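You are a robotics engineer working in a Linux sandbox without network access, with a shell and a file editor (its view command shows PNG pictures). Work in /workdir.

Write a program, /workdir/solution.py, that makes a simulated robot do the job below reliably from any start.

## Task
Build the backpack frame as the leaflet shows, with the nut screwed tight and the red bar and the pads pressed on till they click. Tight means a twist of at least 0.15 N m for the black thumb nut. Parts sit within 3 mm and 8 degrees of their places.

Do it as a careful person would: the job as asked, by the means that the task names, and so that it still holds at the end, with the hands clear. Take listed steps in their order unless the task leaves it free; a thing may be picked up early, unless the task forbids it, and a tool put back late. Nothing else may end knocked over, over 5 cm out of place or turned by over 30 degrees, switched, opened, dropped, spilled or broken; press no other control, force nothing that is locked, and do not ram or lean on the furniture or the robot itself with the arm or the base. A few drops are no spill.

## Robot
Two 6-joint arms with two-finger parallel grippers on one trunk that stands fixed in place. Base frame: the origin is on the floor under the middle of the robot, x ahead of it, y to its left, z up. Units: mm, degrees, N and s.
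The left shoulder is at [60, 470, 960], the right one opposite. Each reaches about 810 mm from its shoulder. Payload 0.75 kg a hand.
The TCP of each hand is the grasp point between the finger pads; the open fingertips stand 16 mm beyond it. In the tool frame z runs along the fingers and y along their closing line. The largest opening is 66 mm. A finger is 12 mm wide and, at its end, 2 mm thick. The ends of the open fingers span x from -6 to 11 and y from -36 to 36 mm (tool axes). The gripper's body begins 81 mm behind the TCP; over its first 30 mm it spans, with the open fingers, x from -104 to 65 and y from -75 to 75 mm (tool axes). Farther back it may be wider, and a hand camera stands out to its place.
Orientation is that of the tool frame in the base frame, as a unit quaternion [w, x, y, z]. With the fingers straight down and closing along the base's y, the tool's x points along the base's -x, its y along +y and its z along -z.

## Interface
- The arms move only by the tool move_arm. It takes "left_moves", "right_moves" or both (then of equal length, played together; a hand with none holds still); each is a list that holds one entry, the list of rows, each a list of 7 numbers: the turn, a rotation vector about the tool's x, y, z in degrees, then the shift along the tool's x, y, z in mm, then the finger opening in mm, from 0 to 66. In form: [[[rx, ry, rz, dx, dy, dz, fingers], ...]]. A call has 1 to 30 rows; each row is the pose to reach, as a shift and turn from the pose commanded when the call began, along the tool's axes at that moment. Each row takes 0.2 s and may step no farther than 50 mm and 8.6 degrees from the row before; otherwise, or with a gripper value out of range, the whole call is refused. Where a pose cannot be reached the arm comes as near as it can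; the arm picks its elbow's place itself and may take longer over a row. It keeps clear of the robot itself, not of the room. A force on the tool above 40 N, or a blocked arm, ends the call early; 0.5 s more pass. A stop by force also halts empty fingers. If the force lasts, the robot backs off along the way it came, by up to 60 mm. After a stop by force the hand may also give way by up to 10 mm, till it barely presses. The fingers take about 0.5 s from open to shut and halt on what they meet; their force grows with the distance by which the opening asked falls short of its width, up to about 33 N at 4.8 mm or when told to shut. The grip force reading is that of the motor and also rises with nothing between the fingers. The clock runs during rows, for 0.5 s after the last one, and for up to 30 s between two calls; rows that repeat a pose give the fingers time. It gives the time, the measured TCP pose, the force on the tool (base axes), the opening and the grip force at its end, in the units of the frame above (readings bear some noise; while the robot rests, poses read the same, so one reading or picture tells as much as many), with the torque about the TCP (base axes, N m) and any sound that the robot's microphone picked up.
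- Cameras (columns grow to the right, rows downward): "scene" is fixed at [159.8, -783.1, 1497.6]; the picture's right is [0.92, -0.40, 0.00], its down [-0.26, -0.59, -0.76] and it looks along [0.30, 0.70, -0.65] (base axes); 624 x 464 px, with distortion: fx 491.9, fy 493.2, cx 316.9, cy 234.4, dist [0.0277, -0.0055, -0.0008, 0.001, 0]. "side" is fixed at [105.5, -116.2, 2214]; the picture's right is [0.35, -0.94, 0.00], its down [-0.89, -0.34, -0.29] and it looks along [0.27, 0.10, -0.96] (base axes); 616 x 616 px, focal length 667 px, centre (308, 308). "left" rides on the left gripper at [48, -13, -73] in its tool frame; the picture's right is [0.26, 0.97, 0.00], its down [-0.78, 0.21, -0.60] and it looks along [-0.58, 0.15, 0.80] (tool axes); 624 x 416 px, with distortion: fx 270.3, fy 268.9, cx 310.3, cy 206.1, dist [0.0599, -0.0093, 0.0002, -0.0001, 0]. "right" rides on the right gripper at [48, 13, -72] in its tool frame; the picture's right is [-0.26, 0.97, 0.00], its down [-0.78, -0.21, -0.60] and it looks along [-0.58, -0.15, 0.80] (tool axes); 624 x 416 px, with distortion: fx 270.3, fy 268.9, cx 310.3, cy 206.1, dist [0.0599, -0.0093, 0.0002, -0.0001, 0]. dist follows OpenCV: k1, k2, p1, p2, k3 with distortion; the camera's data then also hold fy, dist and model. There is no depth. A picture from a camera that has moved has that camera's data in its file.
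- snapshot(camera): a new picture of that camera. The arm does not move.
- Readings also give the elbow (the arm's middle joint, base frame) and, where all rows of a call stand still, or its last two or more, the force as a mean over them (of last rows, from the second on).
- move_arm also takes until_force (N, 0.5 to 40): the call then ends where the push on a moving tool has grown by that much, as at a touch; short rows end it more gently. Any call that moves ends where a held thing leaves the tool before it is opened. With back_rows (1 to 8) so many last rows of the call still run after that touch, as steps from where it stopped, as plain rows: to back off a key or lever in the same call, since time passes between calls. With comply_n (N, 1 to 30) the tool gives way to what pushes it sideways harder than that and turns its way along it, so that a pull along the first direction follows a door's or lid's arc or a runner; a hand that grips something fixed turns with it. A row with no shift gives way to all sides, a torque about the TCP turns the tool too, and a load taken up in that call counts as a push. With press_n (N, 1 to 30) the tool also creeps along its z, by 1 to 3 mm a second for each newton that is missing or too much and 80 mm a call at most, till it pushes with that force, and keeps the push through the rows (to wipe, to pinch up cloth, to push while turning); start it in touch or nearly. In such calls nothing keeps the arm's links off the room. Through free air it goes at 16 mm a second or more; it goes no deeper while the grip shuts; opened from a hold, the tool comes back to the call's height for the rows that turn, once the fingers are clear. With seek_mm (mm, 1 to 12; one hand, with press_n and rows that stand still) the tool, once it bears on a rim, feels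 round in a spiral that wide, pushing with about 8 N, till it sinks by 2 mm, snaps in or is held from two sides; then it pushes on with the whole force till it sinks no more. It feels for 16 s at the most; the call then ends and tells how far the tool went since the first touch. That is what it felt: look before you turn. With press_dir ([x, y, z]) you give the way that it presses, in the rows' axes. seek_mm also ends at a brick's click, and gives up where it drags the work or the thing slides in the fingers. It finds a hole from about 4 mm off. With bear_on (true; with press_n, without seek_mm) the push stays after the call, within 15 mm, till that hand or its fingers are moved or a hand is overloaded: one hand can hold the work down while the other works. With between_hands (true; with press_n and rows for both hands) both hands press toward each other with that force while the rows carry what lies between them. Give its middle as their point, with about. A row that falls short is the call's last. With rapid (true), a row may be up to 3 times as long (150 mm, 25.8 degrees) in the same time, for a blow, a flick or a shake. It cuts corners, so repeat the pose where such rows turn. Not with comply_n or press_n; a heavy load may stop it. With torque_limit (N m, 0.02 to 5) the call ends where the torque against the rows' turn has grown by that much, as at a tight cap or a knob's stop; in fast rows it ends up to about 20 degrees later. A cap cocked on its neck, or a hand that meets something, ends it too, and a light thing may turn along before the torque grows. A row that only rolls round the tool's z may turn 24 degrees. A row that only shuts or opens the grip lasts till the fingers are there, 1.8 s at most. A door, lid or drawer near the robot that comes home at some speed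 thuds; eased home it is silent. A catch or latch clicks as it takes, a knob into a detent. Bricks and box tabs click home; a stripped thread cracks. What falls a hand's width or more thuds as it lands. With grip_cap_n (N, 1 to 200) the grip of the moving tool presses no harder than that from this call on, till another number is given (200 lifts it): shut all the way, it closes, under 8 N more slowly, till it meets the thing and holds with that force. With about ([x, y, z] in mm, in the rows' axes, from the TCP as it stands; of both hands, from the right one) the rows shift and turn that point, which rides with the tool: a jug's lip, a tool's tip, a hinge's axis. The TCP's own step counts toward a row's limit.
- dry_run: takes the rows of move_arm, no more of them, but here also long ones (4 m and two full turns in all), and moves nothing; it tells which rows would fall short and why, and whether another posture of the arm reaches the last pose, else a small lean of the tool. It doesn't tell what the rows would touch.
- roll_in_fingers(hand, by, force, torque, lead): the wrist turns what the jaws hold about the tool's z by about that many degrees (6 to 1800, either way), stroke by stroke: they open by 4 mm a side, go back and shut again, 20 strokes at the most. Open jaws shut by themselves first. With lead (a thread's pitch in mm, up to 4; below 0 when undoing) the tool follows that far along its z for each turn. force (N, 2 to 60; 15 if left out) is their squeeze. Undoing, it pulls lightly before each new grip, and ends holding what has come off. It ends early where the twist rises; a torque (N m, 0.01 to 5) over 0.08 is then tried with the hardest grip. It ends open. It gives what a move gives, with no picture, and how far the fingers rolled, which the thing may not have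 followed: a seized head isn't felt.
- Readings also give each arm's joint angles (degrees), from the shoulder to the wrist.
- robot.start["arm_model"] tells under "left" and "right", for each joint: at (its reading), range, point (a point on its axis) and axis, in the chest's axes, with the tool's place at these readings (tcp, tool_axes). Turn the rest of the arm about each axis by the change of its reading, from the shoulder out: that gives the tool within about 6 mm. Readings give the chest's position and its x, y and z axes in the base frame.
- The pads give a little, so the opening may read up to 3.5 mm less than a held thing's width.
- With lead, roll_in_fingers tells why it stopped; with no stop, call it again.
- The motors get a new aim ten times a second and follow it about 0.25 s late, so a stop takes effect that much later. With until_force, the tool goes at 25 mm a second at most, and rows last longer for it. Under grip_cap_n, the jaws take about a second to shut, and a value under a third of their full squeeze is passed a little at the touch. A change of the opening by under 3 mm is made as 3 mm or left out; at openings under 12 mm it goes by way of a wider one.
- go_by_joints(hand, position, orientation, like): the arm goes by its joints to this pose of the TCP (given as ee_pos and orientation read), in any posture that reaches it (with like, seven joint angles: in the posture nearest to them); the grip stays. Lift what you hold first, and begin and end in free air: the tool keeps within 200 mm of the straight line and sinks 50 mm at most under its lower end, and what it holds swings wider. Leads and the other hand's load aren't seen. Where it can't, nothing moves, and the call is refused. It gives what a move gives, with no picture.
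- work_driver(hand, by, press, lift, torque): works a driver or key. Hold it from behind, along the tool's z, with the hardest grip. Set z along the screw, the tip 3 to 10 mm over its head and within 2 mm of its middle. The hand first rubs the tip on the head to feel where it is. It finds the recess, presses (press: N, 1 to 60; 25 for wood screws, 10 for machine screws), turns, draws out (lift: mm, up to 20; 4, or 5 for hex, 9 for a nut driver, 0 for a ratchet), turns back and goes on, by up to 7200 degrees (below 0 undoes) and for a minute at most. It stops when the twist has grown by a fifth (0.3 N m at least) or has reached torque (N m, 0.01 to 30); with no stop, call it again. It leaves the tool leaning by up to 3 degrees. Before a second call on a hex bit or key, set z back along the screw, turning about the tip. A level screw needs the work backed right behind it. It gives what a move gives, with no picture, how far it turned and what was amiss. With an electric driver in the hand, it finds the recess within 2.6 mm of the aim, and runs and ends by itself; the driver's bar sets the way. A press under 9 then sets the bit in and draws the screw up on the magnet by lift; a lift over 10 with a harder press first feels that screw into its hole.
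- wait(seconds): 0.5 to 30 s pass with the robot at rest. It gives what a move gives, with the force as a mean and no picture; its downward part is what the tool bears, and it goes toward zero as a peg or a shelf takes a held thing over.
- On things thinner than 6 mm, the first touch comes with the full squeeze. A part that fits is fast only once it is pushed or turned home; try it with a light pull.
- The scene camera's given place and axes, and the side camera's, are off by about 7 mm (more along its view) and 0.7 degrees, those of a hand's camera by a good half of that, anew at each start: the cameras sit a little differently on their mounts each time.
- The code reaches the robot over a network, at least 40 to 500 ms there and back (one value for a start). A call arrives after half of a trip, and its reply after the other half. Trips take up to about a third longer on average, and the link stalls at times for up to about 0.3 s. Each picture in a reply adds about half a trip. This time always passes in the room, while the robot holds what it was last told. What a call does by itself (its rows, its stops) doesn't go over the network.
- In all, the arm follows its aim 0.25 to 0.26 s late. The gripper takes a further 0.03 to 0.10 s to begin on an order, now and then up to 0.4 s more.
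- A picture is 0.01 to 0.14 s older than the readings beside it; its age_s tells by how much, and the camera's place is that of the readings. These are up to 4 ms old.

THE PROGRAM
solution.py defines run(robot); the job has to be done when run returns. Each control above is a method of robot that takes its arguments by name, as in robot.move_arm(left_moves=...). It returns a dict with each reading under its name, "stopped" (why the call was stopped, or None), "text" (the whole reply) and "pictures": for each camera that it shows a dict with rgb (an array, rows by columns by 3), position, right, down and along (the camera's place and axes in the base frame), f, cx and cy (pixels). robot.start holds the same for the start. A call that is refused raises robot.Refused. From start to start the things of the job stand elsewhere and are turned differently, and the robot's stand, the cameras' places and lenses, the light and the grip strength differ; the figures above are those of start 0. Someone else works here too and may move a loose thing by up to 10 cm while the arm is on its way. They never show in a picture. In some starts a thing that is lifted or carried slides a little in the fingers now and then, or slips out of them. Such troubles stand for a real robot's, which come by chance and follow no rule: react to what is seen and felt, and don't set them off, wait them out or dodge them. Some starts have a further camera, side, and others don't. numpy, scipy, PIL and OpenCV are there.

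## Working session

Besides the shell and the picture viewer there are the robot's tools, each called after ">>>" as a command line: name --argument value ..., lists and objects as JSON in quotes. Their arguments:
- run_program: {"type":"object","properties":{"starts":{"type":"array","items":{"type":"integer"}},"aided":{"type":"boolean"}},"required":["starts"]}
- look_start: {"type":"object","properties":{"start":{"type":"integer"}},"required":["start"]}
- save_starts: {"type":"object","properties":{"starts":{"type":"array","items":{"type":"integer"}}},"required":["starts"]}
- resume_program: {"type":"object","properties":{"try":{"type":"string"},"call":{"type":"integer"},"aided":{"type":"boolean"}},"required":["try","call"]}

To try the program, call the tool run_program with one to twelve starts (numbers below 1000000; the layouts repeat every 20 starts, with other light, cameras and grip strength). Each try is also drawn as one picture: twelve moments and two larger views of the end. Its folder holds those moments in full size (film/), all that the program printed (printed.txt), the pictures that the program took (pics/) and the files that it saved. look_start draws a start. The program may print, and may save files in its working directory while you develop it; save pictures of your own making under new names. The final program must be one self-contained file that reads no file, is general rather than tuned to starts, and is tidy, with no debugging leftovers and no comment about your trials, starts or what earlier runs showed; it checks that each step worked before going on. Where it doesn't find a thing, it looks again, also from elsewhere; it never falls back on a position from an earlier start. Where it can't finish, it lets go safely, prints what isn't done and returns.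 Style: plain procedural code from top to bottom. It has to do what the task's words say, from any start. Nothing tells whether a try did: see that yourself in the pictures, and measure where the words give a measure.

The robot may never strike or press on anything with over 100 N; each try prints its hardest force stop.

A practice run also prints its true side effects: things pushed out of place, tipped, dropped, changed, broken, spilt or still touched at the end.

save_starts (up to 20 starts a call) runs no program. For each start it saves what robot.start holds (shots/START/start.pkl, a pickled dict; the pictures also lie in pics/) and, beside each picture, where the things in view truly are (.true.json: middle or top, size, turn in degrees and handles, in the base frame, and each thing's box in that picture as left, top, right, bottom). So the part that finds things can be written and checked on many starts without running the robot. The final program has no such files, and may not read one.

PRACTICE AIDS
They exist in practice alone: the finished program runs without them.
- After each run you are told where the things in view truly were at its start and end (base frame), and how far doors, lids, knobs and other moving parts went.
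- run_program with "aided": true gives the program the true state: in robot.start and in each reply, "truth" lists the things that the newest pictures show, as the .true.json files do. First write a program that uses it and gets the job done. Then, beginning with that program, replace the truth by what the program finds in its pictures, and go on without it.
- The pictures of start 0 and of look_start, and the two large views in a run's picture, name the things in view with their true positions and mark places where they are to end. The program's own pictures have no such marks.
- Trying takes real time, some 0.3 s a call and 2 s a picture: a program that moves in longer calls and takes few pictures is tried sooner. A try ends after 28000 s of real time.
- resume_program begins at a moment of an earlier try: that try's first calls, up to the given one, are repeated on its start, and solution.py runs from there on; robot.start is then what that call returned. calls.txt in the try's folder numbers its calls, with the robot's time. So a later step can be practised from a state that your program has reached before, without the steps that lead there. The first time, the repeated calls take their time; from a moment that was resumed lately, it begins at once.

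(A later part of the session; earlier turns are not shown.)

```bash
cd /workdir && cat src/50_looking.py src/60_survey.py src/65_planning.py
```

```text
# ---------------------------------------------------------------- cameras and calibration

def set_up(robot):
    start = robot.start
    WORLD.update(x=np.zeros(52), P=spread_of(*ARM_SPREAD, *ARM_SPREAD, 0, 0, 1, 0), parts=[], views=[], heard="")
    for hand in HANDS:
        shoulder = np.round(start["chest position"]) + start["arm_model"][hand]["point"][1]
        ARM[hand] = dict(shoulder=shoulder, opening=66.0, lost=True, way=np.zeros(6), holds=None)
    note(start)
    for hand in HANDS:
        arm, view = ARM[hand], view_of(start["pictures"][hand])
        arm["mount"] = arm["told mount"] = inv(forward(hand, arm["read"])) @ view["told"]
        find_mount(hand, start["pictures"][hand])
        arm["gains"] = white_balance(view, hidden_by_fingers(view, arm["mount"], arm["width"]))


def find_mount(hand, picture):
    """Finds the camera's place on the hand from the open fingers in its picture."""
    arm = ARM[hand]
    tips = [solid("dark", finger(arm["width"], s, -20), unseen=lambda E: E[:, :, 2].max(1) < 0) for s in (-1, 1)]
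    told = inv(arm["told mount"])
    found = fit(view_of(picture), tips, told, carried(spread_of(3.5, 3.5, 7, 0.4, 0.4, 0.4), told), tries=5)
    if found and found["met"] > arm.get("mount met", 20):
        arm.update({"mount": inv(found["T"]), "mount met": found["met"]})


def view_from(hand, picture):
    arm = ARM[hand]
    view = view_of(picture, arm["gains"])
    view.update(hand=hand, q=arm["read"])
    view["hidden"] |= hidden_by_fingers(view, arm["mount"], arm["width"])
    return view


def look(robot, hand):
    return view_from(hand, robot.snapshot(camera=hand)["pictures"][hand])


def camera(view, calibration=None):
    return true_pose(view["hand"], view["q"], calibration) @ mount(view["hand"], calibration)


def doubt_sheet(shift, angle):
    """The sheet may have slid by about so much."""
    WORLD["P"][SHEET_AT, SHEET_AT] += spread_of(shift, shift, 0.05, angle)


def fit_sheet(view):
    """Fits the sheet where the calibration expects it, without adopting the result."""
    x = WORLD["x"]
    T = inv(camera(view)) @ sheet_pose()
    J = np.zeros((6, 52))
    for k in np.r_[arm_slice(view["hand"]), SHEET_AT]:
        d = x + 0.001 * np.eye(52)[k]
        J[:, k] = untwist(inv(T) @ inv(camera(view, d)) @ sheet_pose(d)) / 0.001
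    spread = J @ WORLD["P"] @ J.T + carried(spread_of(0.25, 0.25, 0.25, 0.08, 0.08, 0.08), T)
    found = fit(view, SHEET["shape"], T, spread, in_the_way(view))
    return found and dict(found, gain=WORLD["P"] @ J.T @ np.linalg.inv(spread), before=spread)


def adopt_sheet(found, least=30):
    """A Kalman step on both the arm's calibration and the sheet's place."""
    if not found or found["share"] < 0.6 or found["met"] < least:
        return False
    WORLD["x"] += found["gain"] @ found["x"]
    WORLD["P"] -= found["gain"] @ (found["before"] - found["spread"]) @ found["gain"].T
    WORLD["P"] = (WORLD["P"] + WORLD["P"].T) / 2
    return True


def place_of(part):
    if part["state"] == "held":
        return tool(part["hand"]) @ part["pose"]
    return sheet_pose() @ part["pose"] if part["state"] == "fitted" else part["pose"]


def in_the_way(view, but=SHEET):
    """The other things that may hide an outline, in the camera's frame."""
    things = [(part["shape"], place_of(part)) for part in WORLD["parts"] if part is not but]
    if but is not SHEET:
        things.append((SHEET["shape"], sheet_pose()))
    return [(shape, inv(camera(view)) @ T) for shape, T in things]


def on_sheet(part):
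    return (np.abs((inv(sheet_pose()) @ place_of(part))[:2, 3]) < (150, 90)).all()


def guise(part):
    """The outlines by which a part shows best: over the light sheet a pad's sides fade and its top stands out."""
    if "top" in part and part["state"] != "loose":
        return [dict(part["shape"][0], look="near foam"), part["top"]]
    return [part["top"]] if "top" in part and on_sheet(part) else part["shape"]


def fit_part(view, part, shape=None, guesses=()):
    """Fits a part where it is expected, without adopting the result."""
    T = inv(camera(view)) @ place_of(part)
    seen = np.arange(6) != UNSEEN_TURN.get(part["name"])
    part["spread"] = part["spread"] * np.outer(seen, seen)
    own = part["state"] == "held" and part["hand"] == view["hand"]
    spread = part["spread"] + carried(spread_of(0.4, 0.4, 0.4, 0.12, 0.12, 0.12), T) * (0.01 if own else 1)
    found = fit(view, shape or guise(part), T, spread, in_the_way(view, part), guesses=guesses)
    return found and dict(found, gain=part["spread"] @ np.linalg.inv(spread), before=spread)


def adopt_part(part, found, share=0.6):
    if not found or found["share"] < share or found["met"] < 8:
        return False
    part["pose"] = part["pose"] @ twist(found["gain"] @ found["x"])
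    part["spread"] = part["spread"] - found["gain"] @ (found["before"] - found["spread"]) @ found["gain"].T
    part["spread"] += spread_of(0.3, 0.3, 0.3, 0.6, 0.6, 0.3)
    return True


def coverage(view, kind, T):
    """The share of a thing's rim that a view shows."""
    a, b, height = kind["size"]
    t = np.linspace(-0.5, 0.5, 7)[:, None]
    rim = np.vstack([t * (a, 0, 0) + (0, s * b / 2, height) for s in (-1, 1)] + [t * (0, b, 0) + (s * a / 2, 0, height) for s in (-1, 1)])
    return in_sight(view, apply(inv(camera(view)) @ T, rim))[1].mean()


def find_sheet(view):
    """Searches a whole view for the sheet, either way round."""
    x, P, found = WORLD["x"].copy(), WORLD["P"].copy(), []
    for T in likely_places([view], SHEET, [], 3):
        for yaw in (yaw_of(T), yaw_of(T) + 180):
            WORLD.update(x=np.r_[x[:48], T[0, 3], T[1, 3], x[50] or 743, wrap(yaw)], P=P.copy())
            doubt_sheet(15, 5)
            f = fit_sheet(view)
            if f and f["share"] > 0.8 and f["met"] > 70:
                found.append((f, WORLD["x"], WORLD["P"]))
    f, WORLD["x"], WORLD["P"] = max(found, key=lambda c: c[0]["met"], default=(None, x, P))
    return adopt_sheet(f)


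def find_parts(views, names):
    """Searches the views for the parts of these kinds that are still missing; returns places that deserve a closer look."""
    doubtful = []
    for fallen in (False, True):
        for name in lacking(names) if views else ():
            kind = KINDS[name]
            if fallen:     # down from its stand, or on top of another part
                kind = dict(kind, lies=TABLE + (1 if kind["lies"] > 750 else 23))
            found, places = [], likely_places(views, kind, known_patches(kind["colour"]), missing(name) + 3)
            for T in places:
                ways = [confirmed(views, name, T @ posture) for posture in postures(name)]
                found += sorted(filter(None, ways), key=lambda part: -part["score"])[:1]
            for part in sorted(found, key=lambda part: -part["score"]):
                if missing(name) and vacant(kind, part["pose"]):
                    WORLD["parts"].append(part)
            doubtful += [(name, T[:3, 3]) for T in places if vacant(kind, T)][:missing(name)]
    return doubtful


def postures(name):
    """A part may lean steeply on an edge, the nut to any side; the bar may lie either way round."""
    centre = pose((0, 0, KINDS[name]["size"][2] / 2))
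    tilts = [(0, 0)] + [(28, 0), (-28, 0)] * (name not in ("stay", "plate")) + [(0, 28), (0, -28)] * (name == "nut")
    return [flat(0, 0, 0, yaw) @ centre @ pose(R=turn((*tilt, 0))) @ inv(centre)
            for tilt in tilts for yaw in ((0, 180) if name == "bar" else (0,))]


def missing(name):
    return KINDS[name]["count"] - sum(part["name"] == name for part in WORLD["parts"])


def lacking(names):
    return [name for name in KINDS if name in names and missing(name)]


def known_patches(colour):
    """The outlines of the known things that show this colour from above."""
    outlines = [footprint(part, place_of(part), 2) for part in WORLD["parts"] if part["colour"] == colour]
    covered = painted([footprint(part, place_of(part)) for part in WORLD["parts"] if part["state"] == "fitted" and part["name"] != "stay"])
    fittings = [apply(sheet_pose(), piece["V"]) for piece in SHEET["shape"][1:] if colour == "dark"]
    return outlines + [V for V in fittings if not at_cells(covered, V[:, :2]).all()]


def vacant(kind, T):
    return all(np.linalg.norm((place_of(part) - T)[:2, 3]) > 16 for part in WORLD["parts"] if part["colour"] == kind["colour"])


def loosely(kind, doubt):
    """The spread of a part whose rim may be off by about so much anywhere."""
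    pitch, roll = np.degrees(np.array([2.25, 1.75]) * doubt / kind["size"][:2])
    return spread_of(doubt, doubt, doubt, roll, pitch, pitch)


def confirmed(views, name, T):
    """A loose part near T if its outline shows there in the best views, else None."""
    kind = KINDS[name]
    part = dict(kind, name=name, state="loose", pose=T, spread=loosely(kind, 4))
    met, shown = 0.0, 6.0
    for view in sorted(views, key=lambda view: np.linalg.norm((camera(view) - T)[:3, 3]) / 600 - coverage(view, kind, T))[:3]:
        found = coverage(view, kind, T) > (0.35 if met else 0.55) and fit_part(view, part)
        if found:
            adopt_part(part, found)
            met, shown = met + found["met"], shown + found["met"] / max(found["share"], 0.01)
    part["score"] = met / shown
    return part if part["score"] > 0.62 else None

# ---------------------------------------------------------------- getting about and looking round

CLEAR = 825.0     # the height at which empty fingers pass over everything on the table
CARRIED = 790.0   # the same for the underside of a part, kept low in case it slips out


def lowest(part):
    return min(apply(place_of(part), piece["V"])[:, 2].min() for piece in part["shape"])


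def passing_height(hand):
    part = ARM[hand]["holds"]
    return CLEAR if part is None else CARRIED + max(tool(hand)[2, 3] - lowest(part), 18)


def rise(robot, hand):
    now, clear = tool(hand), passing_height(hand)
    if now[2, 3] < clear - 3:
        move(robot, hand, raised(now, clear - now[2, 3]), 10)


def travel(robot, hand, goal, opening=None):
    """Up, across and down to goal."""
    clear = passing_height(hand)
    if np.linalg.norm((goal - tool(hand))[:2, 3]) > 15 or miss_of(hand, goal)[2] > 10:
        rise(robot, hand)
        if goal[2, 3] < clear - 3:
            move(robot, hand, raised(goal, clear - goal[2, 3]), opening=opening)
    move(robot, hand, goal, 25 if goal[2, 3] > clear - 3 else 10, opening)


def bearing(hand, p):
    return heading(np.subtract(p[:2], ARM[hand]["shoulder"][:2]))


def vantage(hand, target, distance, yaw, lean=0):
    """A pose from which the camera sees target just beyond the fingertips, leaning out as far as the reach needs."""
    for out in range(lean, 61, 5):
        T = hand_pose((0, 0, 0), yaw, out, bearing(hand, target))
        T[:3, 3] = target - T[:3, :3] @ (48 - 0.25 * distance, 0, distance - 73)
        T[:3, 3] = np.maximum(T[:3, 3], (290, -np.inf, CLEAR - 10 + max(out - 25, 0)))
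        if slack(hand, T) > 1:
            return T
    return None


def look_at(robot, hand, target, distance, yaw, lean=0):
    """A view of target with open fingers, or None if the arm has no place for it."""
    T = vantage(hand, np.asarray(target, float), distance, yaw, lean)
    if T is None:
        return None
    try:
        travel(robot, hand, T, opening=66)
    except Mishap:
        return None
    return look(robot, hand)


def park(robot, hand):
    goal = hand_pose((380, ARM[hand]["shoulder"][1] * 0.85, 930), 0)
    if np.linalg.norm((goal - tool(hand))[:3, 3]) > 20:
        travel(robot, hand, goal)


def see_sheet(view, shift=0.5):
    """Updates the sheet, which may have slid by about shift, from a view."""
    for doubt, least in ((shift, 10), (shift + 12, 40)):
        before = WORLD["P"].copy()
        doubt_sheet(doubt, doubt / 2)
        if adopt_sheet(fit_sheet(view), least):
            return True
        WORLD["P"] = before
    return False


def check_sheet(view, shift=0.5):
    """The same, for steps that cannot go on if the sheet has gone elsewhere."""
    if not see_sheet(view, shift):
        WORLD["sheet lost"] = not find_sheet(view)
        raise Mishap("the sheet is not where it was")


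def search_sheet(robot, hand):
    """Looks for the sheet from higher up, in widening circles."""
    middle = sheet_pose()[:3, 3] if WORLD["x"][50] else np.array([500, 0, TABLE])
    side = 1 if hand == "left" else -1
    for x, y, yaw in ((0, 0, 10), (0, 0, 60), (0, -130, 10), (0, 130, 10), (-100, 0, -20), (100, 0, 30)):
        view = look_at(robot, hand, middle + (x, y, 0), 320, -side * yaw)
        if view and (WORLD["x"][50] and see_sheet(view) or find_sheet(view)):
            return
    raise Trouble("the frame sheet was not found")


def calibrate(robot, hand):
    """Looks at the sheet from several sides, which calibrates this arm."""
    side = 1 if hand == "left" else -1
    good = 0
    for k, (along, across, distance, yaw, lean) in enumerate((
            (40, -30, 290, 45, 0), (20, -90, 230, -10, 0), (60, 0, 170, -65, 5), (0, 20, 190, 20, 25), (80, -20, 160, 95, 0),
            (0, 0, 260, -30, 10), (40, 0, 220, 60, 15))):
        target = sheet_pose()[:3, 3] + (across, side * along, 0)
        view = look_at(robot, hand, target, distance, bearing(hand, target) + side * yaw, lean)
        if view and k == 0:
            find_mount(hand, view)
        if view and (adopt_sheet(fit_sheet(view)) or find_sheet(view)):
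            WORLD["views"].append(view)
            good += 1
        if good == 5:
            return
    if good < 3:
        raise Trouble(f"the {hand} camera does not make out the frame sheet")


def survey(robot, hand, names, near=None):
    """Looks round the point near, then over this hand's side of the table, till these parts are found; returns the views."""
    side = 1 if hand == "left" else -1
    rounds = [(WORLD["home"], spots) for spots in (
        ((60, 290, 0), (-40, 290, 0), (-150, 290, 0), (-60, 330, -70)), ((-120, 150, -60), (-100, 420, 0), (60, 200, -70), (60, 430, 40)),
        ((-130, 0, -30), (0, 0, 0), (130, 100, 0), (0, 300, -90), (-160, 300, 90)))]
    if near is not None:
        rounds = [(near, ((0, 0, 0), (-40, 0, -70))), (near, ((-90, 0, 0), (0, -80, 0), (0, 90, -60), (70, 0, 30)))] + rounds
    views = []
    for middle, spots in rounds:
        for x, y, yaw in spots:
            target = (middle[0] + x, middle[1] + side * y, TABLE + 3)
            views += filter(None, [look_at(robot, hand, target, 290 if middle is WORLD["home"] else 240, side * yaw)])
        for name, target in find_parts(views, names):
            if missing(name):
                ahead = bearing(hand, target)
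                find_parts(list(filter(None, [look_at(robot, hand, target, 190, ahead + yaw) for yaw in (-40, 40)])), names)
        if not lacking(names):
            return views
    raise Trouble("not found: " + ", ".join(lacking(names)))


def look_round(robot):
    """Calibrates both arms, finds all parts and maps the table."""
    set_up(robot)
    seen = any(find_sheet(view_from(hand, robot.start["pictures"][hand])) for hand in ("right", "left"))
    park(robot, "left")
    if not seen:
        search_sheet(robot, "right")
    for hand in ("right", "left"):
        calibrate(robot, hand)
        park(robot, hand)
    WORLD["home"] = sheet_place()
    for hand in HANDS:
        WORLD["views"] += survey(robot, hand, [name for name in KINDS if KINDS[name]["hand"] == hand])
        park(robot, hand)
    map_table(WORLD.pop("views"))


# ---------------------------------------------------------------- planning where the sheet lies

HANDLES = (-125.0, 11.0)    # the sheet is slid by the pocket or the loop of its near stay
HANDLE_SIDE = -62.0
STAY_LEAN = 20              # if they can, the fingers point this far along the stay that they hold


def spots(places, u, v):
    """Where the points (u, v) of a flat thing are when it lies at each of places (x, y, yaw)."""
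    c, s = np.cos(np.radians(places[..., 2:])), np.sin(np.radians(places[..., 2:]))
    return np.stack([places[..., :1] + c * u - s * v, places[..., 1:2] + s * u + c * v], -1)


def rim_of(kind):
    corners = footprint(kind, np.eye(4))
    sides = [np.linspace(a, b, int(np.linalg.norm(b - a) / 12) + 1, endpoint=False) for a, b in zip(corners, np.roll(corners, -1, 0))]
    return np.vstack(sides)[::2 if kind["size"][0] < 100 else 1]


def sheet_place():
    return WORLD["x"][[48, 49, 51]]


def stay_lane(places, seat):
    """The strip of table over which a stay is fed in."""
    return spots(places, np.arange(150, 311, 10), seat[1, 3])


def suits(job, places, room, more=0.0):
    """Whether a job can be done with the sheet at each of places."""
    name, seat = job
    u, v = seat[:2, 3]
    if name == "stay":
        held = ARM["right"]["holds"]
        behind = apply(inv(held["pose"]), (0, 0, -HAND_LENGTH))[0] if held else -100 - HAND_LENGTH * np.sin(np.radians(STAY_LEAN))
        wrist = spots(places, np.array([-15, 160]) - behind, v)
        return in_reach("right", wrist, more).all(-1) & (at_cells(room, stay_lane(places, seat)).min(-1) > 24 - more)
    borne = at_cells(WORLD["mat"], spots(places, u + (10 - more) * np.array([1, 1, -1, -1]), v + 35 * np.array([1, -1, 1, -1])))
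    return in_reach("left", spots(places, u, v), more)[..., 0] & borne.all(-1)


def handles_in_reach(places, more=0.0):
    xy = spots(places, np.array(HANDLES), HANDLE_SIDE)
    out = xy - ARM["left"]["shoulder"][:2]
    return in_reach("left", xy, more) & (np.abs(wrap(np.degrees(np.arctan2(out[..., 1], out[..., 0])) - places[..., 2:])) < 145 + more)


def route(room, worth):
    """The sheet's places along the cheapest way to a place of great worth; None if there is none."""
    steps = np.stack(np.mgrid[-17:18, -20:21, -20:21], -1)
    places, rim = sheet_place() + steps * (10, 10, 5), rim_of(SHEET).T
    clear, front = np.zeros((2,) + steps.shape[:3])
    for k, layer in enumerate(places):
        xy = spots(layer, *rim)
        clear[k], front[k] = at_cells(room, xy).min(-1), xy[..., 0].min(-1)
    borne = at_cells(room_in(~WORLD["mat"]), places[..., :2]) > 45
    usable = (clear > 3) & (front > 235) & borne & handles_in_reach(places).any(-1)
    usable |= (np.abs(steps).max(-1) < 3) & (clear >= clear[17, 20, 20]) & handles_in_reach(places, 18).any(-1)
    toll = np.where(usable, 1 + 0.08 * np.maximum(18 - clear, 0) ** 2, np.inf)
    toll[[0, -1]] = toll[:, [0, -1]] = toll[:, :, [0, -1]] = np.inf
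    toll, edges = toll.ravel(), []
    nodes = np.flatnonzero(np.isfinite(toll))
    for step in steps[16:19, 19:22, 19:22].reshape(-1, 3)[14:]:
        beside = nodes + step @ (41 * 41, 41, 1)
        length = np.linalg.norm(step * (10, 10, 12)) * (toll[nodes] + toll[beside]) / 2
        edges.append(np.c_[nodes, beside, length][np.isfinite(length)])
    a, b, length = np.vstack(edges).T
    graph = coo_matrix((length, (a.astype(int), b.astype(int))), (toll.size, toll.size))
    cost, before = csgraph.dijkstra(graph, directed=False, indices=toll.size // 2, return_predecessors=True)
    total = cost + 20 * toll - worth(places).ravel()
    way = [total.argmin()]
    while before[way[-1]] >= 0:
        way.append(before[way[-1]])
    return places.reshape(-1, 3)[way[::-1]] if np.isfinite(total.min()) else None


def route_for(jobs, room):
    """A route to where the first of these jobs can be done, and as many of the next as may be."""
    def worth(places):
        in_a_row = np.cumprod([suits(job, places, room) for job in jobs], 0).sum(0)
        return np.where(in_a_row > 0, 400.0 * in_a_row, -np.inf)

    return route(room, worth)


def room_for_sheet(parts):
    return room_in(WORLD["fixed"] | painted([footprint(part, part["pose"]) for part in parts]))
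```

```bash
cd /workdir && cat src/70_grasping.py src/90_run.py
```

```text
# ---------------------------------------------------------------- taking and laying down

REACH = 570.0        # how far from its shoulder a wrist may be while the hand presses
FINGERTIP = np.array([3.3, 0.0, 15.7])
NUT_HOLD = np.array([2.0, 0.0, 15.7])     # the nut is held between the pads' middle and the last joint's axis
NUT_STROKE = (-120.0, 140.0)     # the last joint's readings at both ends of a turn of the nut


def in_reach(hand, xy, more=0.0):
    return (np.linalg.norm(xy - ARM[hand]["shoulder"][:2], axis=-1) < REACH + more) & (xy[..., 0] > 300 - more)


def loose_parts():
    return [part for part in WORLD["parts"] if part["state"] == "loose"]


def forget(part):
    """Gives a part up as lost, so that it is searched for before the work goes on."""
    WORLD["parts"] = [other for other in WORLD["parts"] if other is not part]
    WORLD["last seen " + part["name"]] = place_of(part)[:3, 3]
    if ARM[part["hand"]]["holds"] is part:
        ARM[part["hand"]]["holds"] = None


def laid_flat(part):
    centre = pose((0, 0, part["size"][2] / 2))
    return levelled(part["pose"] @ centre) @ inv(centre)


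def shift_to_ends(view, stay):
    """How far along itself a stay lies from its pose, going by where its colour ends; the nearer end counts most."""
    points = apply(inv(camera(view)) @ stay["pose"], np.stack(np.mgrid[-205:206, -2:3:2, 5:6], -1)[:, :, 0])
    (_, seen, pixels), shown = in_sight(view, points), classes(view)
    rod, bare = shown["copper"][pixels].any(1), (shown["ground"] | shown["sheet"])[pixels].all(1)
    votes = np.where(rod, 1, -1.0 * bare) * seen.all(1) * np.minimum(170 / np.linalg.norm(points[:, 1], axis=1), 1) ** 4
    shifts = np.arange(-80, 81)
    return shifts[np.argmax(np.convolve(votes, np.ones(251), "valid") - 0.3 * np.abs(shifts))]


def look_again(view, part):
    """Corrects a loose part from a close view, which may show it in another posture; returns by how much."""
    ways, was, spread = [], part["pose"], part["spread"] + loosely(part, 2)
    for T in [was] + [laid_flat(part) @ posture for posture in postures(part["name"])]:
        part.update(pose=T, spread=spread)
        found = fit_part(view, part)
        if adopt_part(part, found):
            ways.append((found["share"] + 0.02 * (T is was), part["pose"], part["spread"]))
    if not ways:
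        forget(part)
        raise Mishap(f"the {part['name']} is not where it was")
    _, part["pose"], part["spread"] = max(ways, key=lambda way: way[0])
    moved = untwist(inv(was) @ part["pose"])
    change = max(np.linalg.norm(moved[:3]), np.linalg.norm(moved[3:]) / 5)
    shift = shift_to_ends(view, part) if part["name"] == "stay" else 0
    if abs(shift) > 6:
        part.update(pose=part["pose"] @ pose((shift, 0, 0)), spread=loosely(part, 3))
    return max(change, abs(shift))


def ground(points):
    """The height of what lies under these points."""
    sheet = sheet_pose()
    on_sheet = (np.abs(apply(inv(sheet), points)[:, :2]) < (154, 94)).all(1)
    return sheet[2, 3] - 3 + np.maximum(3 * on_sheet, BOARD * at_cells(WORLD["by boards"], points[:, :2]))


def finger_points(G, opening):
    levels = np.array([finger(opening, side, back)[4:] for side in (-1, 1) for back in (15.7, 11, 6, 0, -8)])
    return apply(G, np.vstack([levels, (levels + np.roll(levels, 1, 1)) / 2]).reshape(-1, 3))


def gap_to_others(part, points):
    things = [(other["shape"], place_of(other)) for other in WORLD["parts"] if other is not part] + [(SHEET["shape"], sheet_pose())]
    return min((apply(inv(T), points) @ piece["planes"][:, :3].T + piece["planes"][:, 3]).max(1).min()
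               for shape, T in things for piece in shape if "planes" in piece)


def grips(part):
    """Ways to take a part across its width, handiest first: the cost, the hand in the part's frame, and that without the roll."""
    length, width, height = part["size"]
    is_round, out = length == width, []
    hand = pose((0, 0, 0), FINGERS_DOWN) @ pose(-(NUT_HOLD if is_round else FINGERTIP))
    for spin in range(0, 360, 30 if is_round else 180):
        for offset in (0,) if is_round else (0, -7, 7, -14, 14):
            for lean in range(-32, 33, 8):
                for roll in range(-20, 21, 10) if height > 10 else (0,):
                    at, leant = flat(offset, 0, part["tips"], spin), pose(R=turn((0, lean, 0))) @ hand
                    out.append((abs(offset) / 7 + abs(lean) / 12 + abs(roll) / 6, at @ pose(R=turn((roll, 0, 0))) @ leant, at @ leant))
    return sorted(out, key=lambda grip: grip[0])


def lookout(seat):
    """The last joint's reading at which the camera over the nut's seat looks up the sheet, or as nearly as a stroke allows."""
    middle = np.mean(NUT_STROKE)
    return np.clip(middle + wrap(bearing("left", (sheet_pose() @ seat)[:3, 3]) - yaw_of(sheet_pose()) - middle), *NUT_STROKE)


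def wound(seat, reading):
    """The nut's seat, turned so that the last joint has this reading over it."""
    centre = sheet_pose() @ seat
    return seat @ flat(0, 0, 0, bearing("left", centre[:3, 3]) - reading - yaw_of(centre))


def seats_for(part, seat):
    """The seat in every turn that the part fits it in."""
    if part["name"] == "nut":
        return [wound(seat, lookout(seat))]
    return [seat] if part["name"] == "bar" else [seat, seat @ flat(0, 0, 0, 180)]


def seat_cost(part, seat, X):
    """How awkward it is to bring a part that sits at X in the left hand onto a seat; inf if it cannot be done."""
    if part["name"] == "nut":
        return 0.0 if tilt_of(X) > 173 and abs(X[0, 3] - NUT_HOLD[0]) < 3.5 else np.inf
    G = sheet_pose() @ seat @ inv(X)
    lean, fingertips = 180 - tilt_of(G), finger_points(G, part["size"][1])[:, 2].min() - sheet_pose()[2, 3]
    if lean > 22 or fingertips < 1.2 or slack("left", G) < 0.5:
        return np.inf
    return lean / 8 + abs(joints_for("left", G)[5]) / 200


def choose_grasp(part, seat):
    """The hand's pose and opening that take a loose part clear of its neighbours, if possible ready for its seat."""
    T = laid_flat(part) if tilt_of(part["pose"]) < np.clip(220 / part["size"][1], 4, 9) else part["pose"]
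    best = (np.inf, None, None)
    for cost, grip, squared in grips(part):
        if cost > best[0]:
            break
        G = T @ grip
        lean = 180 - tilt_of(G)
        if lean > 34 or G[0, 3] < 280 or slack("left", G) < 0.5:
            continue
        cost += lean / 15 + abs(joints_for("left", G)[5]) / 200
        if seat is not None:
            cost += min(8, *(seat_cost(part, way, inv(squared)) for way in seats_for(part, seat)))
        for margin in (8, 5.5, 3.5):
            opening = part["size"][1] + 2 * margin
            points = finger_points(G, opening)
            lift = max(0, (ground(points) + 1.5 - points[:, 2]).max())
            if cost + lift / 2 + (8 - margin) / 3 < best[0]:
                tight = max(0, 3 - gap_to_others(part, points + lift * UP))
                best = min(best, (cost + lift / 2 + (8 - margin) / 3 + tight, raised(G, lift), opening), key=lambda choice: choice[0])
    if best[1] is None:
        raise Trouble(f"the {part['name']} is out of reach")
    return best[1:]


def close_on(robot, hand, G, opening, above, width):
    """Lowers the open fingers onto a grasp and shuts them on something of that width."""
    settle(robot, hand, raised(G, above), opening=opening)
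    go_on(robot, hand, raised(G, above), G)
    if miss_of(hand, G)[1] < -np.clip(0.6 * above, 4, 6):
        raise Mishap("the fingers came down on something")
    if abs(set_fingers(robot, hand, 0) + 1 - width) > 3.5 + 0.03 * width:
        raise Mishap("the fingers did not close as they should")


def take(part):
    """Books a part as held, squared and centred by the flat fingers."""
    arm, centre = ARM[part["hand"]], np.array([0, 0, part["size"][2] / 2])
    X = inv(tool(part["hand"])) @ part["pose"]
    if part["name"] == "nut":
        X = X @ flat(0, 0, 0, heading(-X[0]))
    R = turn(np.degrees(np.cross(X[:3, 1], (0, np.sign(X[1, 1]), 0)))) @ X[:3, :3]
    part.update(state="held", pose=pose(apply(X, centre) * (1, 0, 1) - R @ centre, R), gripped=arm["width"], tries=0)
    arm["holds"] = part


def see_held(view, part):
    """Measures how a part sits in the fingers now; returns whether it showed."""
    play = spread_of(3, 0.8, 3.5, 4 if part["name"] == "bar" else 1.5, 4, 1)     # in the tool's frame
    part["spread"] = carried(play, part["pose"]) + loosely(part, 1.5) * (part["name"] == "nut")
    return adopt_part(part, fit_part(view, part), 0.55)


def release(robot, part, state="loose"):
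    """Opens the fingers a little and lifts them away."""
    arm, T = ARM[part["hand"]], place_of(part)
    part.update(state=state, pose=T if state == "loose" else inv(sheet_pose()) @ T, spread=loosely(part, 2))
    arm["holds"] = None
    set_fingers(robot, part["hand"], arm["width"] + 12)
    rise(robot, part["hand"])


def pick(robot, part, seat=None):
    """Lifts a loose part with the left hand."""
    above = part["size"][2] - part["tips"] + 3
    for _ in range(3):
        travel(robot, "left", raised(choose_grasp(part, seat)[0], above + 18), opening=66)
        if look_again(look(robot, "left"), part) < 3:
            break
    G, opening = choose_grasp(part, seat)
    if miss_of("left", G)[2] > 10:
        travel(robot, "left", raised(G, above + 10))
    close_on(robot, "left", G, opening, above, part["size"][1])
    take(part)
    rise(robot, "left")


def lay_down(robot, part, kept_free=()):
    """Lays a held part on a bare patch of the mat, where upright fingers reach it again."""
    hand, T = part["hand"], place_of(part)
    taken = [footprint(SHEET, sheet_pose()), *kept_free] + [footprint(other, other["pose"]) for other in loose_parts()]
    room = room_in(WORLD["fixed"] | painted(taken) | ~WORLD["mat"])
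    length, width, _ = part["size"]
    rim = np.vstack([rim_of(part), [(along, side * (width / 2 + 6)) for along in (-8, 8) for side in (-1, 1)]])
    cells = MAP_XY[::3, ::3][in_reach(hand, MAP_XY[::3, ::3], -10) & (room[::3, ::3] > width / 2 + 2)]
    places = np.array([(x, y, yaw) for x, y in cells for yaw in range(0, 360, 15)]).reshape(-1, 3)
    clear = at_cells(room, spots(places, *rim.T)).min(1)
    cost = np.linalg.norm(places[:, :2] - T[:2, 3], axis=1) / 100 + np.abs(wrap(places[:, 2] - yaw_of(T))) / 200 - np.minimum(clear, 18) / 3
    drop = min(lowest(part), finger_points(tool(hand), width)[:, 2].min()) - sheet_pose()[2, 3] + 1.5
    for x, y, yaw in places[clear > 2][np.argsort(cost[clear > 2])][:3000]:
        G = flat(x, y, T[2, 3] - drop, yaw) @ inv(levelled(T)) @ tool(hand)
        if slack(hand, G) > 2:
            travel(robot, hand, raised(G, 12))
            move(robot, hand, G, 3)
            release(robot, part)
            part.update(pose=flat(x, y, sheet_pose()[2, 3] - 3, yaw), spread=loosely(part, 3))
            return
    raise Trouble(f"there is no room to lay the {part['name']} down")


# ---------------------------------------------------------------- the whole job

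# The leaflet's order: each part, and its seat in the sheet's frame.
JOBS = (("stay", flat(-11.5, -62, 0, 180)), ("stay", flat(-11.5, 62, 0, 180)), ("bar", flat(122, 0, 0, 90)),
        ("plate", flat(-82, 0, 13, 90)), ("nut", flat(-82, 0, 19, 0)), ("lumbar pad", flat(-18, 0, 0, 90)),
        ("shoulder pad", flat(62, 27, 0, 0)), ("shoulder pad", flat(62, -27, 0, 0)))
STEPS = {"stay": insert_stay, "bar": press_on, "plate": lay_plate, "nut": screw_nut, "lumbar pad": press_on, "shoulder pad": press_on}


def draw_back(robot):
    """Lifts both hands clear after a mishap; a part that is still held well stays in the fingers."""
    for hand in HANDS:
        arm = ARM[hand]
        part = arm["holds"]
        if part and arm["width"] < part["gripped"] - 4:
            forget(part)
        elif part and part["name"] == "stay" and in_channel(part):
            release(robot, part)
        if not arm["holds"] and arm["opening"] == 0:
            set_fingers(robot, hand, min(arm["width"] + 12, 66))
        rise(robot, hand)


def find_missing(robot):
    """Searches for whatever was not where it was expected."""
    if WORLD.pop("sheet lost", False):
        search_sheet(robot, "right" if ARM["left"]["holds"] else "left")
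        if ARM["left"]["holds"]:
            park(robot, "right")
    for name in lacking(KINDS):
        hand = KINDS[name]["hand"]
        park(robot, "left" if hand == "right" else "right")
        survey(robot, hand, [name], WORLD["last seen " + name])


def fit_next(robot, jobs):
    name, seat = jobs[0]
    find_missing(robot)
    if not ARM["left"]["holds"]:
        bring_sheet(robot, jobs)
    if name != "stay":
        park(robot, "right")
    try:
        STEPS[name](robot, name, seat)
    except Awkward:
        lay_down(robot, ARM["left"]["holds"])
        raise


def persist(robot, step, *arguments):
    """Does a step, drawing back and trying again after each mishap."""
    for attempt in range(10):
        try:
            if attempt:
                draw_back(robot)
            return step(robot, *arguments)
        except (Mishap, robot.Refused, ValueError) as mishap:
            print(f"Trying again: {mishap}")
    raise Trouble("a step failed again and again")


def withdraw(robot):
    """Lays down whatever is still held and takes the hands away."""
    draw_back(robot)
    for hand in HANDS:
        if ARM[hand]["holds"]:
            lay_down(robot, ARM[hand]["holds"])
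        park(robot, hand)


def run(robot):
    done = 0
    try:
        persist(robot, look_round)
        for done in range(len(JOBS)):
            persist(robot, fit_next, JOBS[done:])
        done = len(JOBS)
        persist(robot, put_sheet_back)
        print("The frame is built.")
    except Trouble as trouble:
        print(f"Stopped, as {trouble}. Not done: {', '.join(name for name, _ in JOBS[done:]) or 'putting the sheet back'}.")
    try:
        persist(robot, withdraw)
    except Trouble as trouble:
        print(f"The hands could not be cleared, as {trouble}.")
```

```bash
cd /workdir && cat src/80_steps.py
```

```text
# ---------------------------------------------------------------- sliding the sheet

def slide(robot, places):
    """Slides the sheet along a route, as far as one handle stays in reach."""
    runs = np.cumprod(handles_in_reach(places, 18), 0).sum(0)
    handle = hand_pose((HANDLES[runs.argmax()], HANDLE_SIDE, FINGERTIP[2] + 4), 0)
    park(robot, "right")
    travel(robot, "left", raised(sheet_pose() @ handle, 45), opening=66)
    if not see_sheet(look(robot, "left"), 2) or np.linalg.norm(sheet_place() - places[0]) > 6:
        search_sheet(robot, "left")
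        return
    close_on(robot, "left", sheet_pose() @ handle, 32, 15, 20)
    fine = np.array([np.interp(np.arange(1, 2 * runs.max() - 1) / 2, np.arange(len(places)), column) for column in places.T]).T
    grip, z = inv(tool("left")) @ sheet_pose(), sheet_pose()[2, 3] + 1.5
    try:
        follow(robot, "left", [flat(x, y, z, yaw) @ handle for x, y, yaw in fine])
    finally:
        T = tool("left") @ grip
        WORLD["x"][[48, 49, 51]] = T[0, 3], T[1, 3], yaw_of(T)
        doubt_sheet(4, 2)
    set_fingers(robot, "left", 32)
    rise(robot, "left")
    set_fingers(robot, "left", 66)
    if not see_sheet(look(robot, "left")):
        search_sheet(robot, "left")


def clear_the_way(robot, jobs):
    """Takes away the loose part that is most in the way of the sheet; a stay is kept in the hand."""
    name, seat = jobs[0]
    places = route_for(jobs, room_for_sheet([]))
    parts = [part for part in loose_parts() if not on_sheet(part) and not ARM[part["hand"]]["holds"]]
    if places is None or not parts:
        raise Trouble(f"the sheet cannot be brought to where the {name} can be fitted")
    swept = list(spots(places, *footprint(SHEET, np.eye(4), 12).T))
    if name == "stay":
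        swept.append(np.vstack([stay_lane(places[-1], pose((0, v, 0)) @ seat) for v in (-26, 26)]))
    room = room_in(painted(swept))
    part = min(parts, key=lambda part: np.percentile(room[painted([footprint(part, part["pose"])])], 10))
    if part["name"] == "stay":
        grip_stay(robot, part)
    else:
        pick(robot, part)
        see_held(look(robot, "left"), part)
        lay_down(robot, part, swept)


def bring_sheet(robot, jobs):
    """Sees to it that the sheet lies where the first of these jobs can be done."""
    for _ in range(8):
        around = [part for part in loose_parts() if not on_sheet(part)]
        if suits(jobs[0], sheet_place(), room_for_sheet([part for part in around if part["name"] != "stay"]), 10):
            return
        places = route_for(jobs, room_for_sheet(around))
        if places is None:
            clear_the_way(robot, jobs)
        else:
            slide(robot, places)
    raise Trouble("the sheet does not come to where it is needed")


def put_sheet_back(robot):
    def away(places):
        return np.linalg.norm((places - WORLD["home"]) * (1, 1, 2), axis=-1)

    for _ in range(4):
        places = route(room_for_sheet([]), lambda places: -40 * away(places)) if away(sheet_place()) > 20 else None
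        if places is None or len(places) < 2:
            return
        slide(robot, places)


def nearest_loose(name, seat):
    return min((part for part in loose_parts() if part["name"] == name),
               key=lambda part: np.linalg.norm((part["pose"] - sheet_pose() @ seat)[:2, 3]))


def offset(part, seat):
    """How far a part is from its seat: shift and turn in the seat's frame."""
    return untwist(inv(sheet_pose() @ seat) @ place_of(part))


# ---------------------------------------------------------------- the stays

LOOP_MOUTH = 22.0       # where along the sheet a stay's tip enters its loop
STAY_HOME = -136.5      # and where it meets the end of its pocket
AFLOAT = (0.3, 1.2, 1.2)     # the tip's height in successive pushes: too high it meets the loop, too low it drags the sheet


def stay_ends(part):
    """The tip and the rear end of a stay, in the sheet's frame."""
    return apply(inv(sheet_pose()) @ place_of(part), [(125, 0, 5), (-125, 0, 5)])


def in_channel(part):
    """Whether a stay has passed through one of the loops."""
    ends = stay_ends(part)
    return ends[:, 0].min() < 12 and (np.abs(np.abs(ends[:, 1]) - 62) < 9).all() and (ends[:, 2] < 12).all()


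def stay_grasp(part):
    """The cost and the hand's pose for taking a stay near its rear end; the hand rolls round it where the wrist needs that."""
    choices = []
    for lean in range(STAY_LEAN, 0, -5):
        for roll in (0, -8, 8, -16, 16):
            G = levelled(part["pose"]) @ pose(R=turn((roll, 0, 0))) @ hand_pose((0, 0, 0), 0, lean)
            G[:3, 3] = apply(part["pose"], (-100, 0, 5)) + (part["tips"] - 5) * UP - G[:3, :3] @ (8.3, 0, FINGERTIP[2])
            points = finger_points(G, 30)
            lift = max(0, (ground(points) + 1 - points[:, 2]).max())
            cost = (STAY_LEAN - lean) / 2 + abs(roll) / 8 + 2 * lift
            choices.append((cost if slack("right", G) > 0.5 else np.inf, raised(G, lift)))
    return min(choices, key=lambda choice: choice[0])


def look_at_stay(robot, part, along, turns):
    """A close view of a point of the stay, from the first of these directions that the right arm can manage."""
    target, yaw = apply(part["pose"], (along, 0, 5)), yaw_of(part["pose"])
    return next(filter(None, (look_at(robot, "right", target, 150, yaw + more) for more in turns)), None)


def grip_stay(robot, part):
    def handicap(T):
        if in_channel(part):
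            return np.cos(np.radians(yaw_of(T) - yaw_of(sheet_pose())))
        return min(stay_grasp(dict(part, pose=T))[0], 99) - np.cos(np.radians(yaw_of(T) - bearing("right", T[:3, 3])))

    part["pose"] = min((part["pose"], part["pose"] @ flat(0, 0, 0, 180)), key=handicap)
    for along, turns in ((-105, (0, 20, -20)), (-90, (70, -70, 45, -45))):
        for _ in range(3):
            view = look_at_stay(robot, part, along, turns)
            if not view or look_again(view, part) <= 6:
                break
    level = flat(*part["pose"][:2, 3], part["lies"], yaw_of(part["pose"]))
    off = untwist(inv(part["pose"]) @ level)
    if abs(off[2]) < 5 and np.linalg.norm(off[3:]) < 3.5:     # on its stand it lies more level than the pictures can tell
        part["pose"] = part["pose"] @ twist(0.65 * off)
    cost, G = stay_grasp(part)
    if cost == np.inf:
        raise Trouble("a stay is out of reach")
    travel(robot, "right", raised(G, 25), opening=30)
    close_on(robot, "right", G, 30, 10, 10)
    take(part)


def feeding(part, seat, tip, height=0.0):
    """The hand's pose that has the stay's tip at that point of its channel, dipping so that the fingers clear the sheet."""
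    in_stay = pose((-125, 0, 0)) @ inv(part["pose"])
    along, _, above = apply(in_stay, (8.3, 0, FINGERTIP[2]))
    dip = np.clip(np.degrees((above - 0.9) / along), 0.4, 0.9)
    return sheet_pose() @ flat(tip, seat[1, 3], height, 180) @ pose(R=turn((0, dip, 0))) @ in_stay


def watch_stay(robot, part):
    """The left camera measures the held stay against the sheet; returns how far along the tip is."""
    view = look(robot, "left")
    check_sheet(view, 2)
    part["spread"] = spread_of(2, 2, 2, 0, 0.8, 1)
    adopt_part(part, fit_part(view, part))
    return stay_ends(part)[0, 0]


def sight_tip(robot, part):
    """The held stay's sides hardly tell how it is pitched, but the left camera's sight of its tip does."""
    view, grip = look(robot, "left"), pose((-100, 0, 0))
    check_sheet(view, 2)
    part["spread"] = carried(spread_of(1.5, 2, 1.2, 0, 2.5, 1), inv(grip))
    pitches = [untwist(grip @ twist((0, 0, 0, 0, angle, 0)) @ inv(grip)) for angle in np.linspace(-4.5, 4.5, 8)]
    adopt_part(part, fit_part(view, part, stay_shape(75), pitches))


def post_watch(robot, seat):
    """Sets the left camera over the pocket, looking up the channel."""
    target, yaw = apply(sheet_pose(), (-140, 0.7 * seat[1, 3], 0)), yaw_of(sheet_pose())
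    T = next((T for T in (vantage("left", target, 150, yaw + more) for more in (0, 20, -20)) if T is not None), None)
    if T is None:
        raise Trouble("the left camera cannot watch the stay")
    travel(robot, "left", T, opening=66)


def carry_stay(robot, part, goal):
    """Carries a stay across; its tip curves toward the robot as far as it takes to pass what stands behind the work."""
    rise(robot, "right")
    rod, poses = apply(part["pose"], np.linspace((125, 0, 5), (0, 0, 5), 6)), path("right", goal, 6)
    first, last = apply(tool("right"), rod[0]), apply(goal, rod[0])
    t = np.arange(1, len(poses) + 1) / len(poses)

    def curved(bend):
        tips = first + np.outer(t, last - first) - np.outer(t * (1 - t) ** 2, (bend * np.linalg.norm(last - first), 0, 0))
        return [pose((tip - apply(T, rod[0])) * (1, 1, 0)) @ T for tip, T in zip(tips, poses)]

    def risk(T):
        return max(45 - at_cells(WORLD["room aloft"], apply(T, rod)[:, :2]).min(), -4 * slack("right", T), 0)

    follow(robot, "right", min(map(curved, (0, 0.4, -0.4, 0.8, 1.2, 1.6)), key=lambda way: sum(risk(T) ** 2 for T in way)))


def enter_loop(robot, part, seat):
    onward = -sheet_pose()[:3, 0]
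    carry_stay(robot, part, feeding(part, seat, 50, CARRIED - sheet_pose()[2, 3]))
    see_held(look(robot, "right"), part)
    for _ in range(3):
        before = feeding(part, seat, 45, 4)
        settle(robot, "right", before, point=apply(part["pose"], (125, 0, 5)), side=1.5)
        view = look(robot, "right")
        adopt_sheet(fit_sheet(view))
        see_held(view, part)
        sight_tip(robot, part)
        if np.linalg.norm(stay_ends(part)[0] - (45, seat[1, 3], 9)) < 5:
            break
    settle(robot, "right", feeding(part, seat, 35, AFLOAT[0]), point=apply(part["pose"], (125, 0, 5)), side=1, onward=onward)
    for height in AFLOAT:
        move(robot, "right", feeding(part, seat, -5, height), 5)
        tip = watch_stay(robot, part)
        if tip < 10:
            return
        if tip > LOOP_MOUTH - 2:
            break
    move(robot, "right", feeding(part, seat, 50, height), 7)
    raise Mishap("the stay missed its loop")


def insert_stay(robot, name, seat):
    part = ARM["right"]["holds"] or nearest_loose(name, seat)
    post_watch(robot, seat)
    if part["state"] == "loose":
        grip_stay(robot, part)
    if not in_channel(part):
        if slack("right", feeding(part, seat, STAY_HOME)) < -2:
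            raise Mishap("the sheet lies too far off for this grip")
        enter_loop(robot, part, seat)
    for tip, beyond, step in ((-52, 0, 7), (-98, 0, 7), (STAY_HOME, 4, 4), (STAY_HOME, 4, 2)):
        if stay_ends(part)[0, 0] > tip + 1.2:
            move(robot, "right", feeding(part, seat, tip - beyond), step)
            watch_stay(robot, part)
    release(robot, part)
    view = look_at_stay(robot, part, -135, (0, 20, -20)) or look(robot, "right")
    check_sheet(view, 1.5)
    look_again(view, part)
    if not in_channel(part) or stay_ends(part)[0, 0] > STAY_HOME + 1.8:
        raise Mishap("the stay is not home in its pocket")
    part.update(state="fitted", pose=seat)


# ---------------------------------------------------------------- the bar, the plate and the pads

def over(part, seat, height):
    """The left hand's pose that holds the part so high above its seat."""
    X = pose(part["pose"][:3, 3], FINGERS_DOWN) if part["name"] == "nut" else part["pose"]
    return raised(sheet_pose() @ seat, height) @ inv(X)


def see_both(robot, part, seat):
    """Measures the sheet and the held part in one picture; returns how far that moved the part's aim."""
    before, view = offset(part, seat), look(robot, "left")
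    check_sheet(view)
    shown = see_held(view, part)
    if seat_cost(part, seat, part["pose"]) == np.inf:
        raise Awkward(f"the {part['name']} sits badly in the fingers")
    change = offset(part, seat) - before
    return np.linalg.norm(change[:3]) + 0.3 * np.linalg.norm(change[3:]) if shown else np.inf


def fetch(robot, name, seat):
    """Brings a part over its seat; returns it, and the seat turned the way it will take it."""
    part = ARM["left"]["holds"] or nearest_loose(name, seat)
    if part["state"] == "loose":
        pick(robot, part, seat)
    part["tries"] += 1
    if part["tries"] > 3:
        raise Awkward(f"the {name} does not go on from this grip")
    if not see_held(look(robot, "left"), part):
        raise Awkward(f"the {name} does not show in the fingers")
    cost, seat = min(((seat_cost(part, way, part["pose"]), way) for way in seats_for(part, seat)), key=lambda choice: choice[0])
    if cost == np.inf:
        raise Awkward(f"the {name} cannot be fitted as it is held")
    travel(robot, "left", over(part, seat, CARRIED - (sheet_pose() @ seat)[2, 3]))
    see_both(robot, part, seat)
    return part, seat


def lower(robot, part, seat, heights, end):
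    """Lines the part up by eye at each of these heights above its seat, then lowers it straight to the height end."""
    for height in heights:
        for _ in range(3):
            settle(robot, "left", over(part, seat, height), point=part["pose"][:3, 3])
            if see_both(robot, part, seat) < 2.5:
                break
    settle(robot, "left", over(part, seat, heights[-1]), point=part["pose"][:3, 3], side=0.35)
    WORLD["heard"] = ""
    go_on(robot, "left", over(part, seat, heights[-1]), over(part, seat, end))


def clicked():
    return "snap" in WORLD["heard"] or "click" in WORLD["heard"]


def press_on(robot, name, seat):
    part, seat = fetch(robot, name, seat)
    lower(robot, part, seat, (16,) if name == "bar" else (12.5,), 0)
    resting = ARM["left"]["command"]
    try:
        for force in (19, 27):
            push = bearing_down("left", force)
            send(robot, "left", [resting + share * push for share in (0.25, 0.5, 0.75, 1, 1, 1, 0.5, 0)])
            if clicked():
                break
    except Mishap:
        if not clicked():
            raise
    doubt_sheet(3, 1.5)
    if not clicked():
        raise Mishap(f"the {name} did not click")
    try:
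        release(robot, part, "fitted")
    finally:
        part["pose"] = seat


def seated(robot, part, seat):
    """Measures a part that was let go over its seat; returns its offset."""
    view = look(robot, "left")
    check_sheet(view, 1.5)
    if not adopt_part(part, fit_part(view, part), 0.5) or np.linalg.norm(offset(part, seat)[:2]) > 3:
        forget(part)
        raise Mishap(f"the {part['name']} is not on its seat")
    return offset(part, seat)


def lay_plate(robot, name, seat):
    part, seat = fetch(robot, name, seat)
    lower(robot, part, seat, (20, 9), -1)
    if offset(part, seat)[2] > 2.2:
        raise Mishap("the plate did not drop over its key")
    release(robot, part, "fitted")
    set_fingers(robot, "left", 66)
    off = seated(robot, part, seat)
    if off[2] > 2.2 or np.linalg.norm(off[3:]) > 7:
        forget(part)
        raise Mishap("the plate does not lie flat on its key")


# ---------------------------------------------------------------- the nut

# Twists as read at the wrist, in N m.  Both leave the 0.15 that is asked for after the joint's friction;
# the lower one counts where the fingers slide round the nut before they reach the higher.
TIGHT, SLIDING = 0.28, 0.23
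ROLL = np.eye(6)[5]


def turn_nut(robot, force, stride, hold=NUT_HOLD):
    """One stroke about the nut's axis, pressing down so that the sheet stays put; returns whether the nut felt tight."""
    arm, push, felt = ARM["left"], bearing_down("left", force), [0.0]
    send(robot, "left", [arm["command"] + push / 2, arm["command"] + push])
    while max(felt) < TIGHT and np.sum(np.array(felt) > SLIDING) < 2 and arm["command"][5] < NUT_STROKE[1] - 5:
        step = min(stride / 2 if felt[-1] > TIGHT / 2 else stride, NUT_STROKE[1] - arm["command"][5])
        axis, angles = forward("left", arm["command"]) @ pose(hold), np.linspace(0, step, int(step / 8) + 2)[1:]
        send(robot, "left", [joints("left", axis @ flat(0, 0, 0, angle) @ pose(-hold)) for angle in angles], rest=2)
        felt.append(-arm["torque"] @ forward("left", arm["read"])[:3, 2])
        if arm["width"] < 20:
            raise Mishap("the fingers slid off the nut")
    send(robot, "left", [arm["command"] - push + ROLL * (arm["read"] - arm["command"])])
    return max(felt) > SLIDING


def spin_to(robot, reading):
    """Turns the last joint of the left arm alone."""
    way = reading - ARM["left"]["command"][5]
    rows = int(abs(way) / 22) + 1
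    send(robot, "left", ARM["left"]["command"] + np.outer(np.arange(1, rows + 1) / rows * way, ROLL))


def nut_grasp(part, seat, reading):
    """The hand round the nut on its stud, with the fingertips clear of the plate."""
    height = max(offset(part, seat)[2] + 2, 5.5)
    return raised(sheet_pose() @ wound(seat, reading) @ hand_pose((0, 0, 0), 0) @ pose(-NUT_HOLD), height)


def measure_nut(robot, part, seat):
    """Lets go of the nut and returns how high it still stands above its seat."""
    set_fingers(robot, "left", 44)
    grasp = nut_grasp(part, seat, lookout(seat))
    if np.linalg.norm((grasp - tool("left"))[:2, 3]) > 7 or tool("left")[2, 3] > grasp[2, 3] + 15:
        travel(robot, "left", raised(grasp, 15))
    else:
        move(robot, "left", raised(tool("left"), grasp[2, 3] + 6 - tool("left")[2, 3]), 5)
        spin_to(robot, lookout(seat))
    part["spread"] = spread_of(0.7, 0.7, 2.5, 0.5, 0.5, 0)
    return seated(robot, part, seat)[2]


def start_nut(robot, part, seat):
    """Sets the nut over the tip of its stud and gives it a first turn."""
    fetch(robot, "nut", seat)
    spin_to(robot, NUT_STROKE[0])
    lower(robot, part, wound(seat, NUT_STROKE[0]), (15,), 5.5)
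    see_both(robot, part, seat)
    if offset(part, seat)[2] > 8.5 or np.linalg.norm(offset(part, seat)[:2]) > 1.7:
        raise Mishap("the nut did not slip over its stud")
    ARM["left"]["holds"], hold = None, part["pose"][:3, 3]
    part.update(state="fitted", pose=raised(seat, 7.5))
    turn_nut(robot, 4, 300, hold)


def screw_nut(robot, name, seat):
    part = next(part for part in WORLD["parts"] if part["name"] == name)
    if part["state"] != "fitted":
        start_nut(robot, part, seat)
    heights, tight = [], 0
    while tight < 2:
        heights.append(measure_nut(robot, part, seat))
        if len(heights) > 4 and heights[-1] > heights[-5] - 0.8:
            if heights[-1] > 6:
                part.update(state="loose", pose=place_of(part))
            raise Mishap("the nut does not run down its thread")
        spin_to(robot, NUT_STROKE[0])
        close_on(robot, "left", nut_grasp(part, seat, NUT_STROKE[0]), 44, 0, part["size"][1])
        if heights[-1] > 2.2:
            turn_nut(robot, 4, 300)
        else:
            tight = tight + 1 if turn_nut(robot, 12, 10 if tight else 20) else 0
    set_fingers(robot, "left", 44)
    rise(robot, "left")
```

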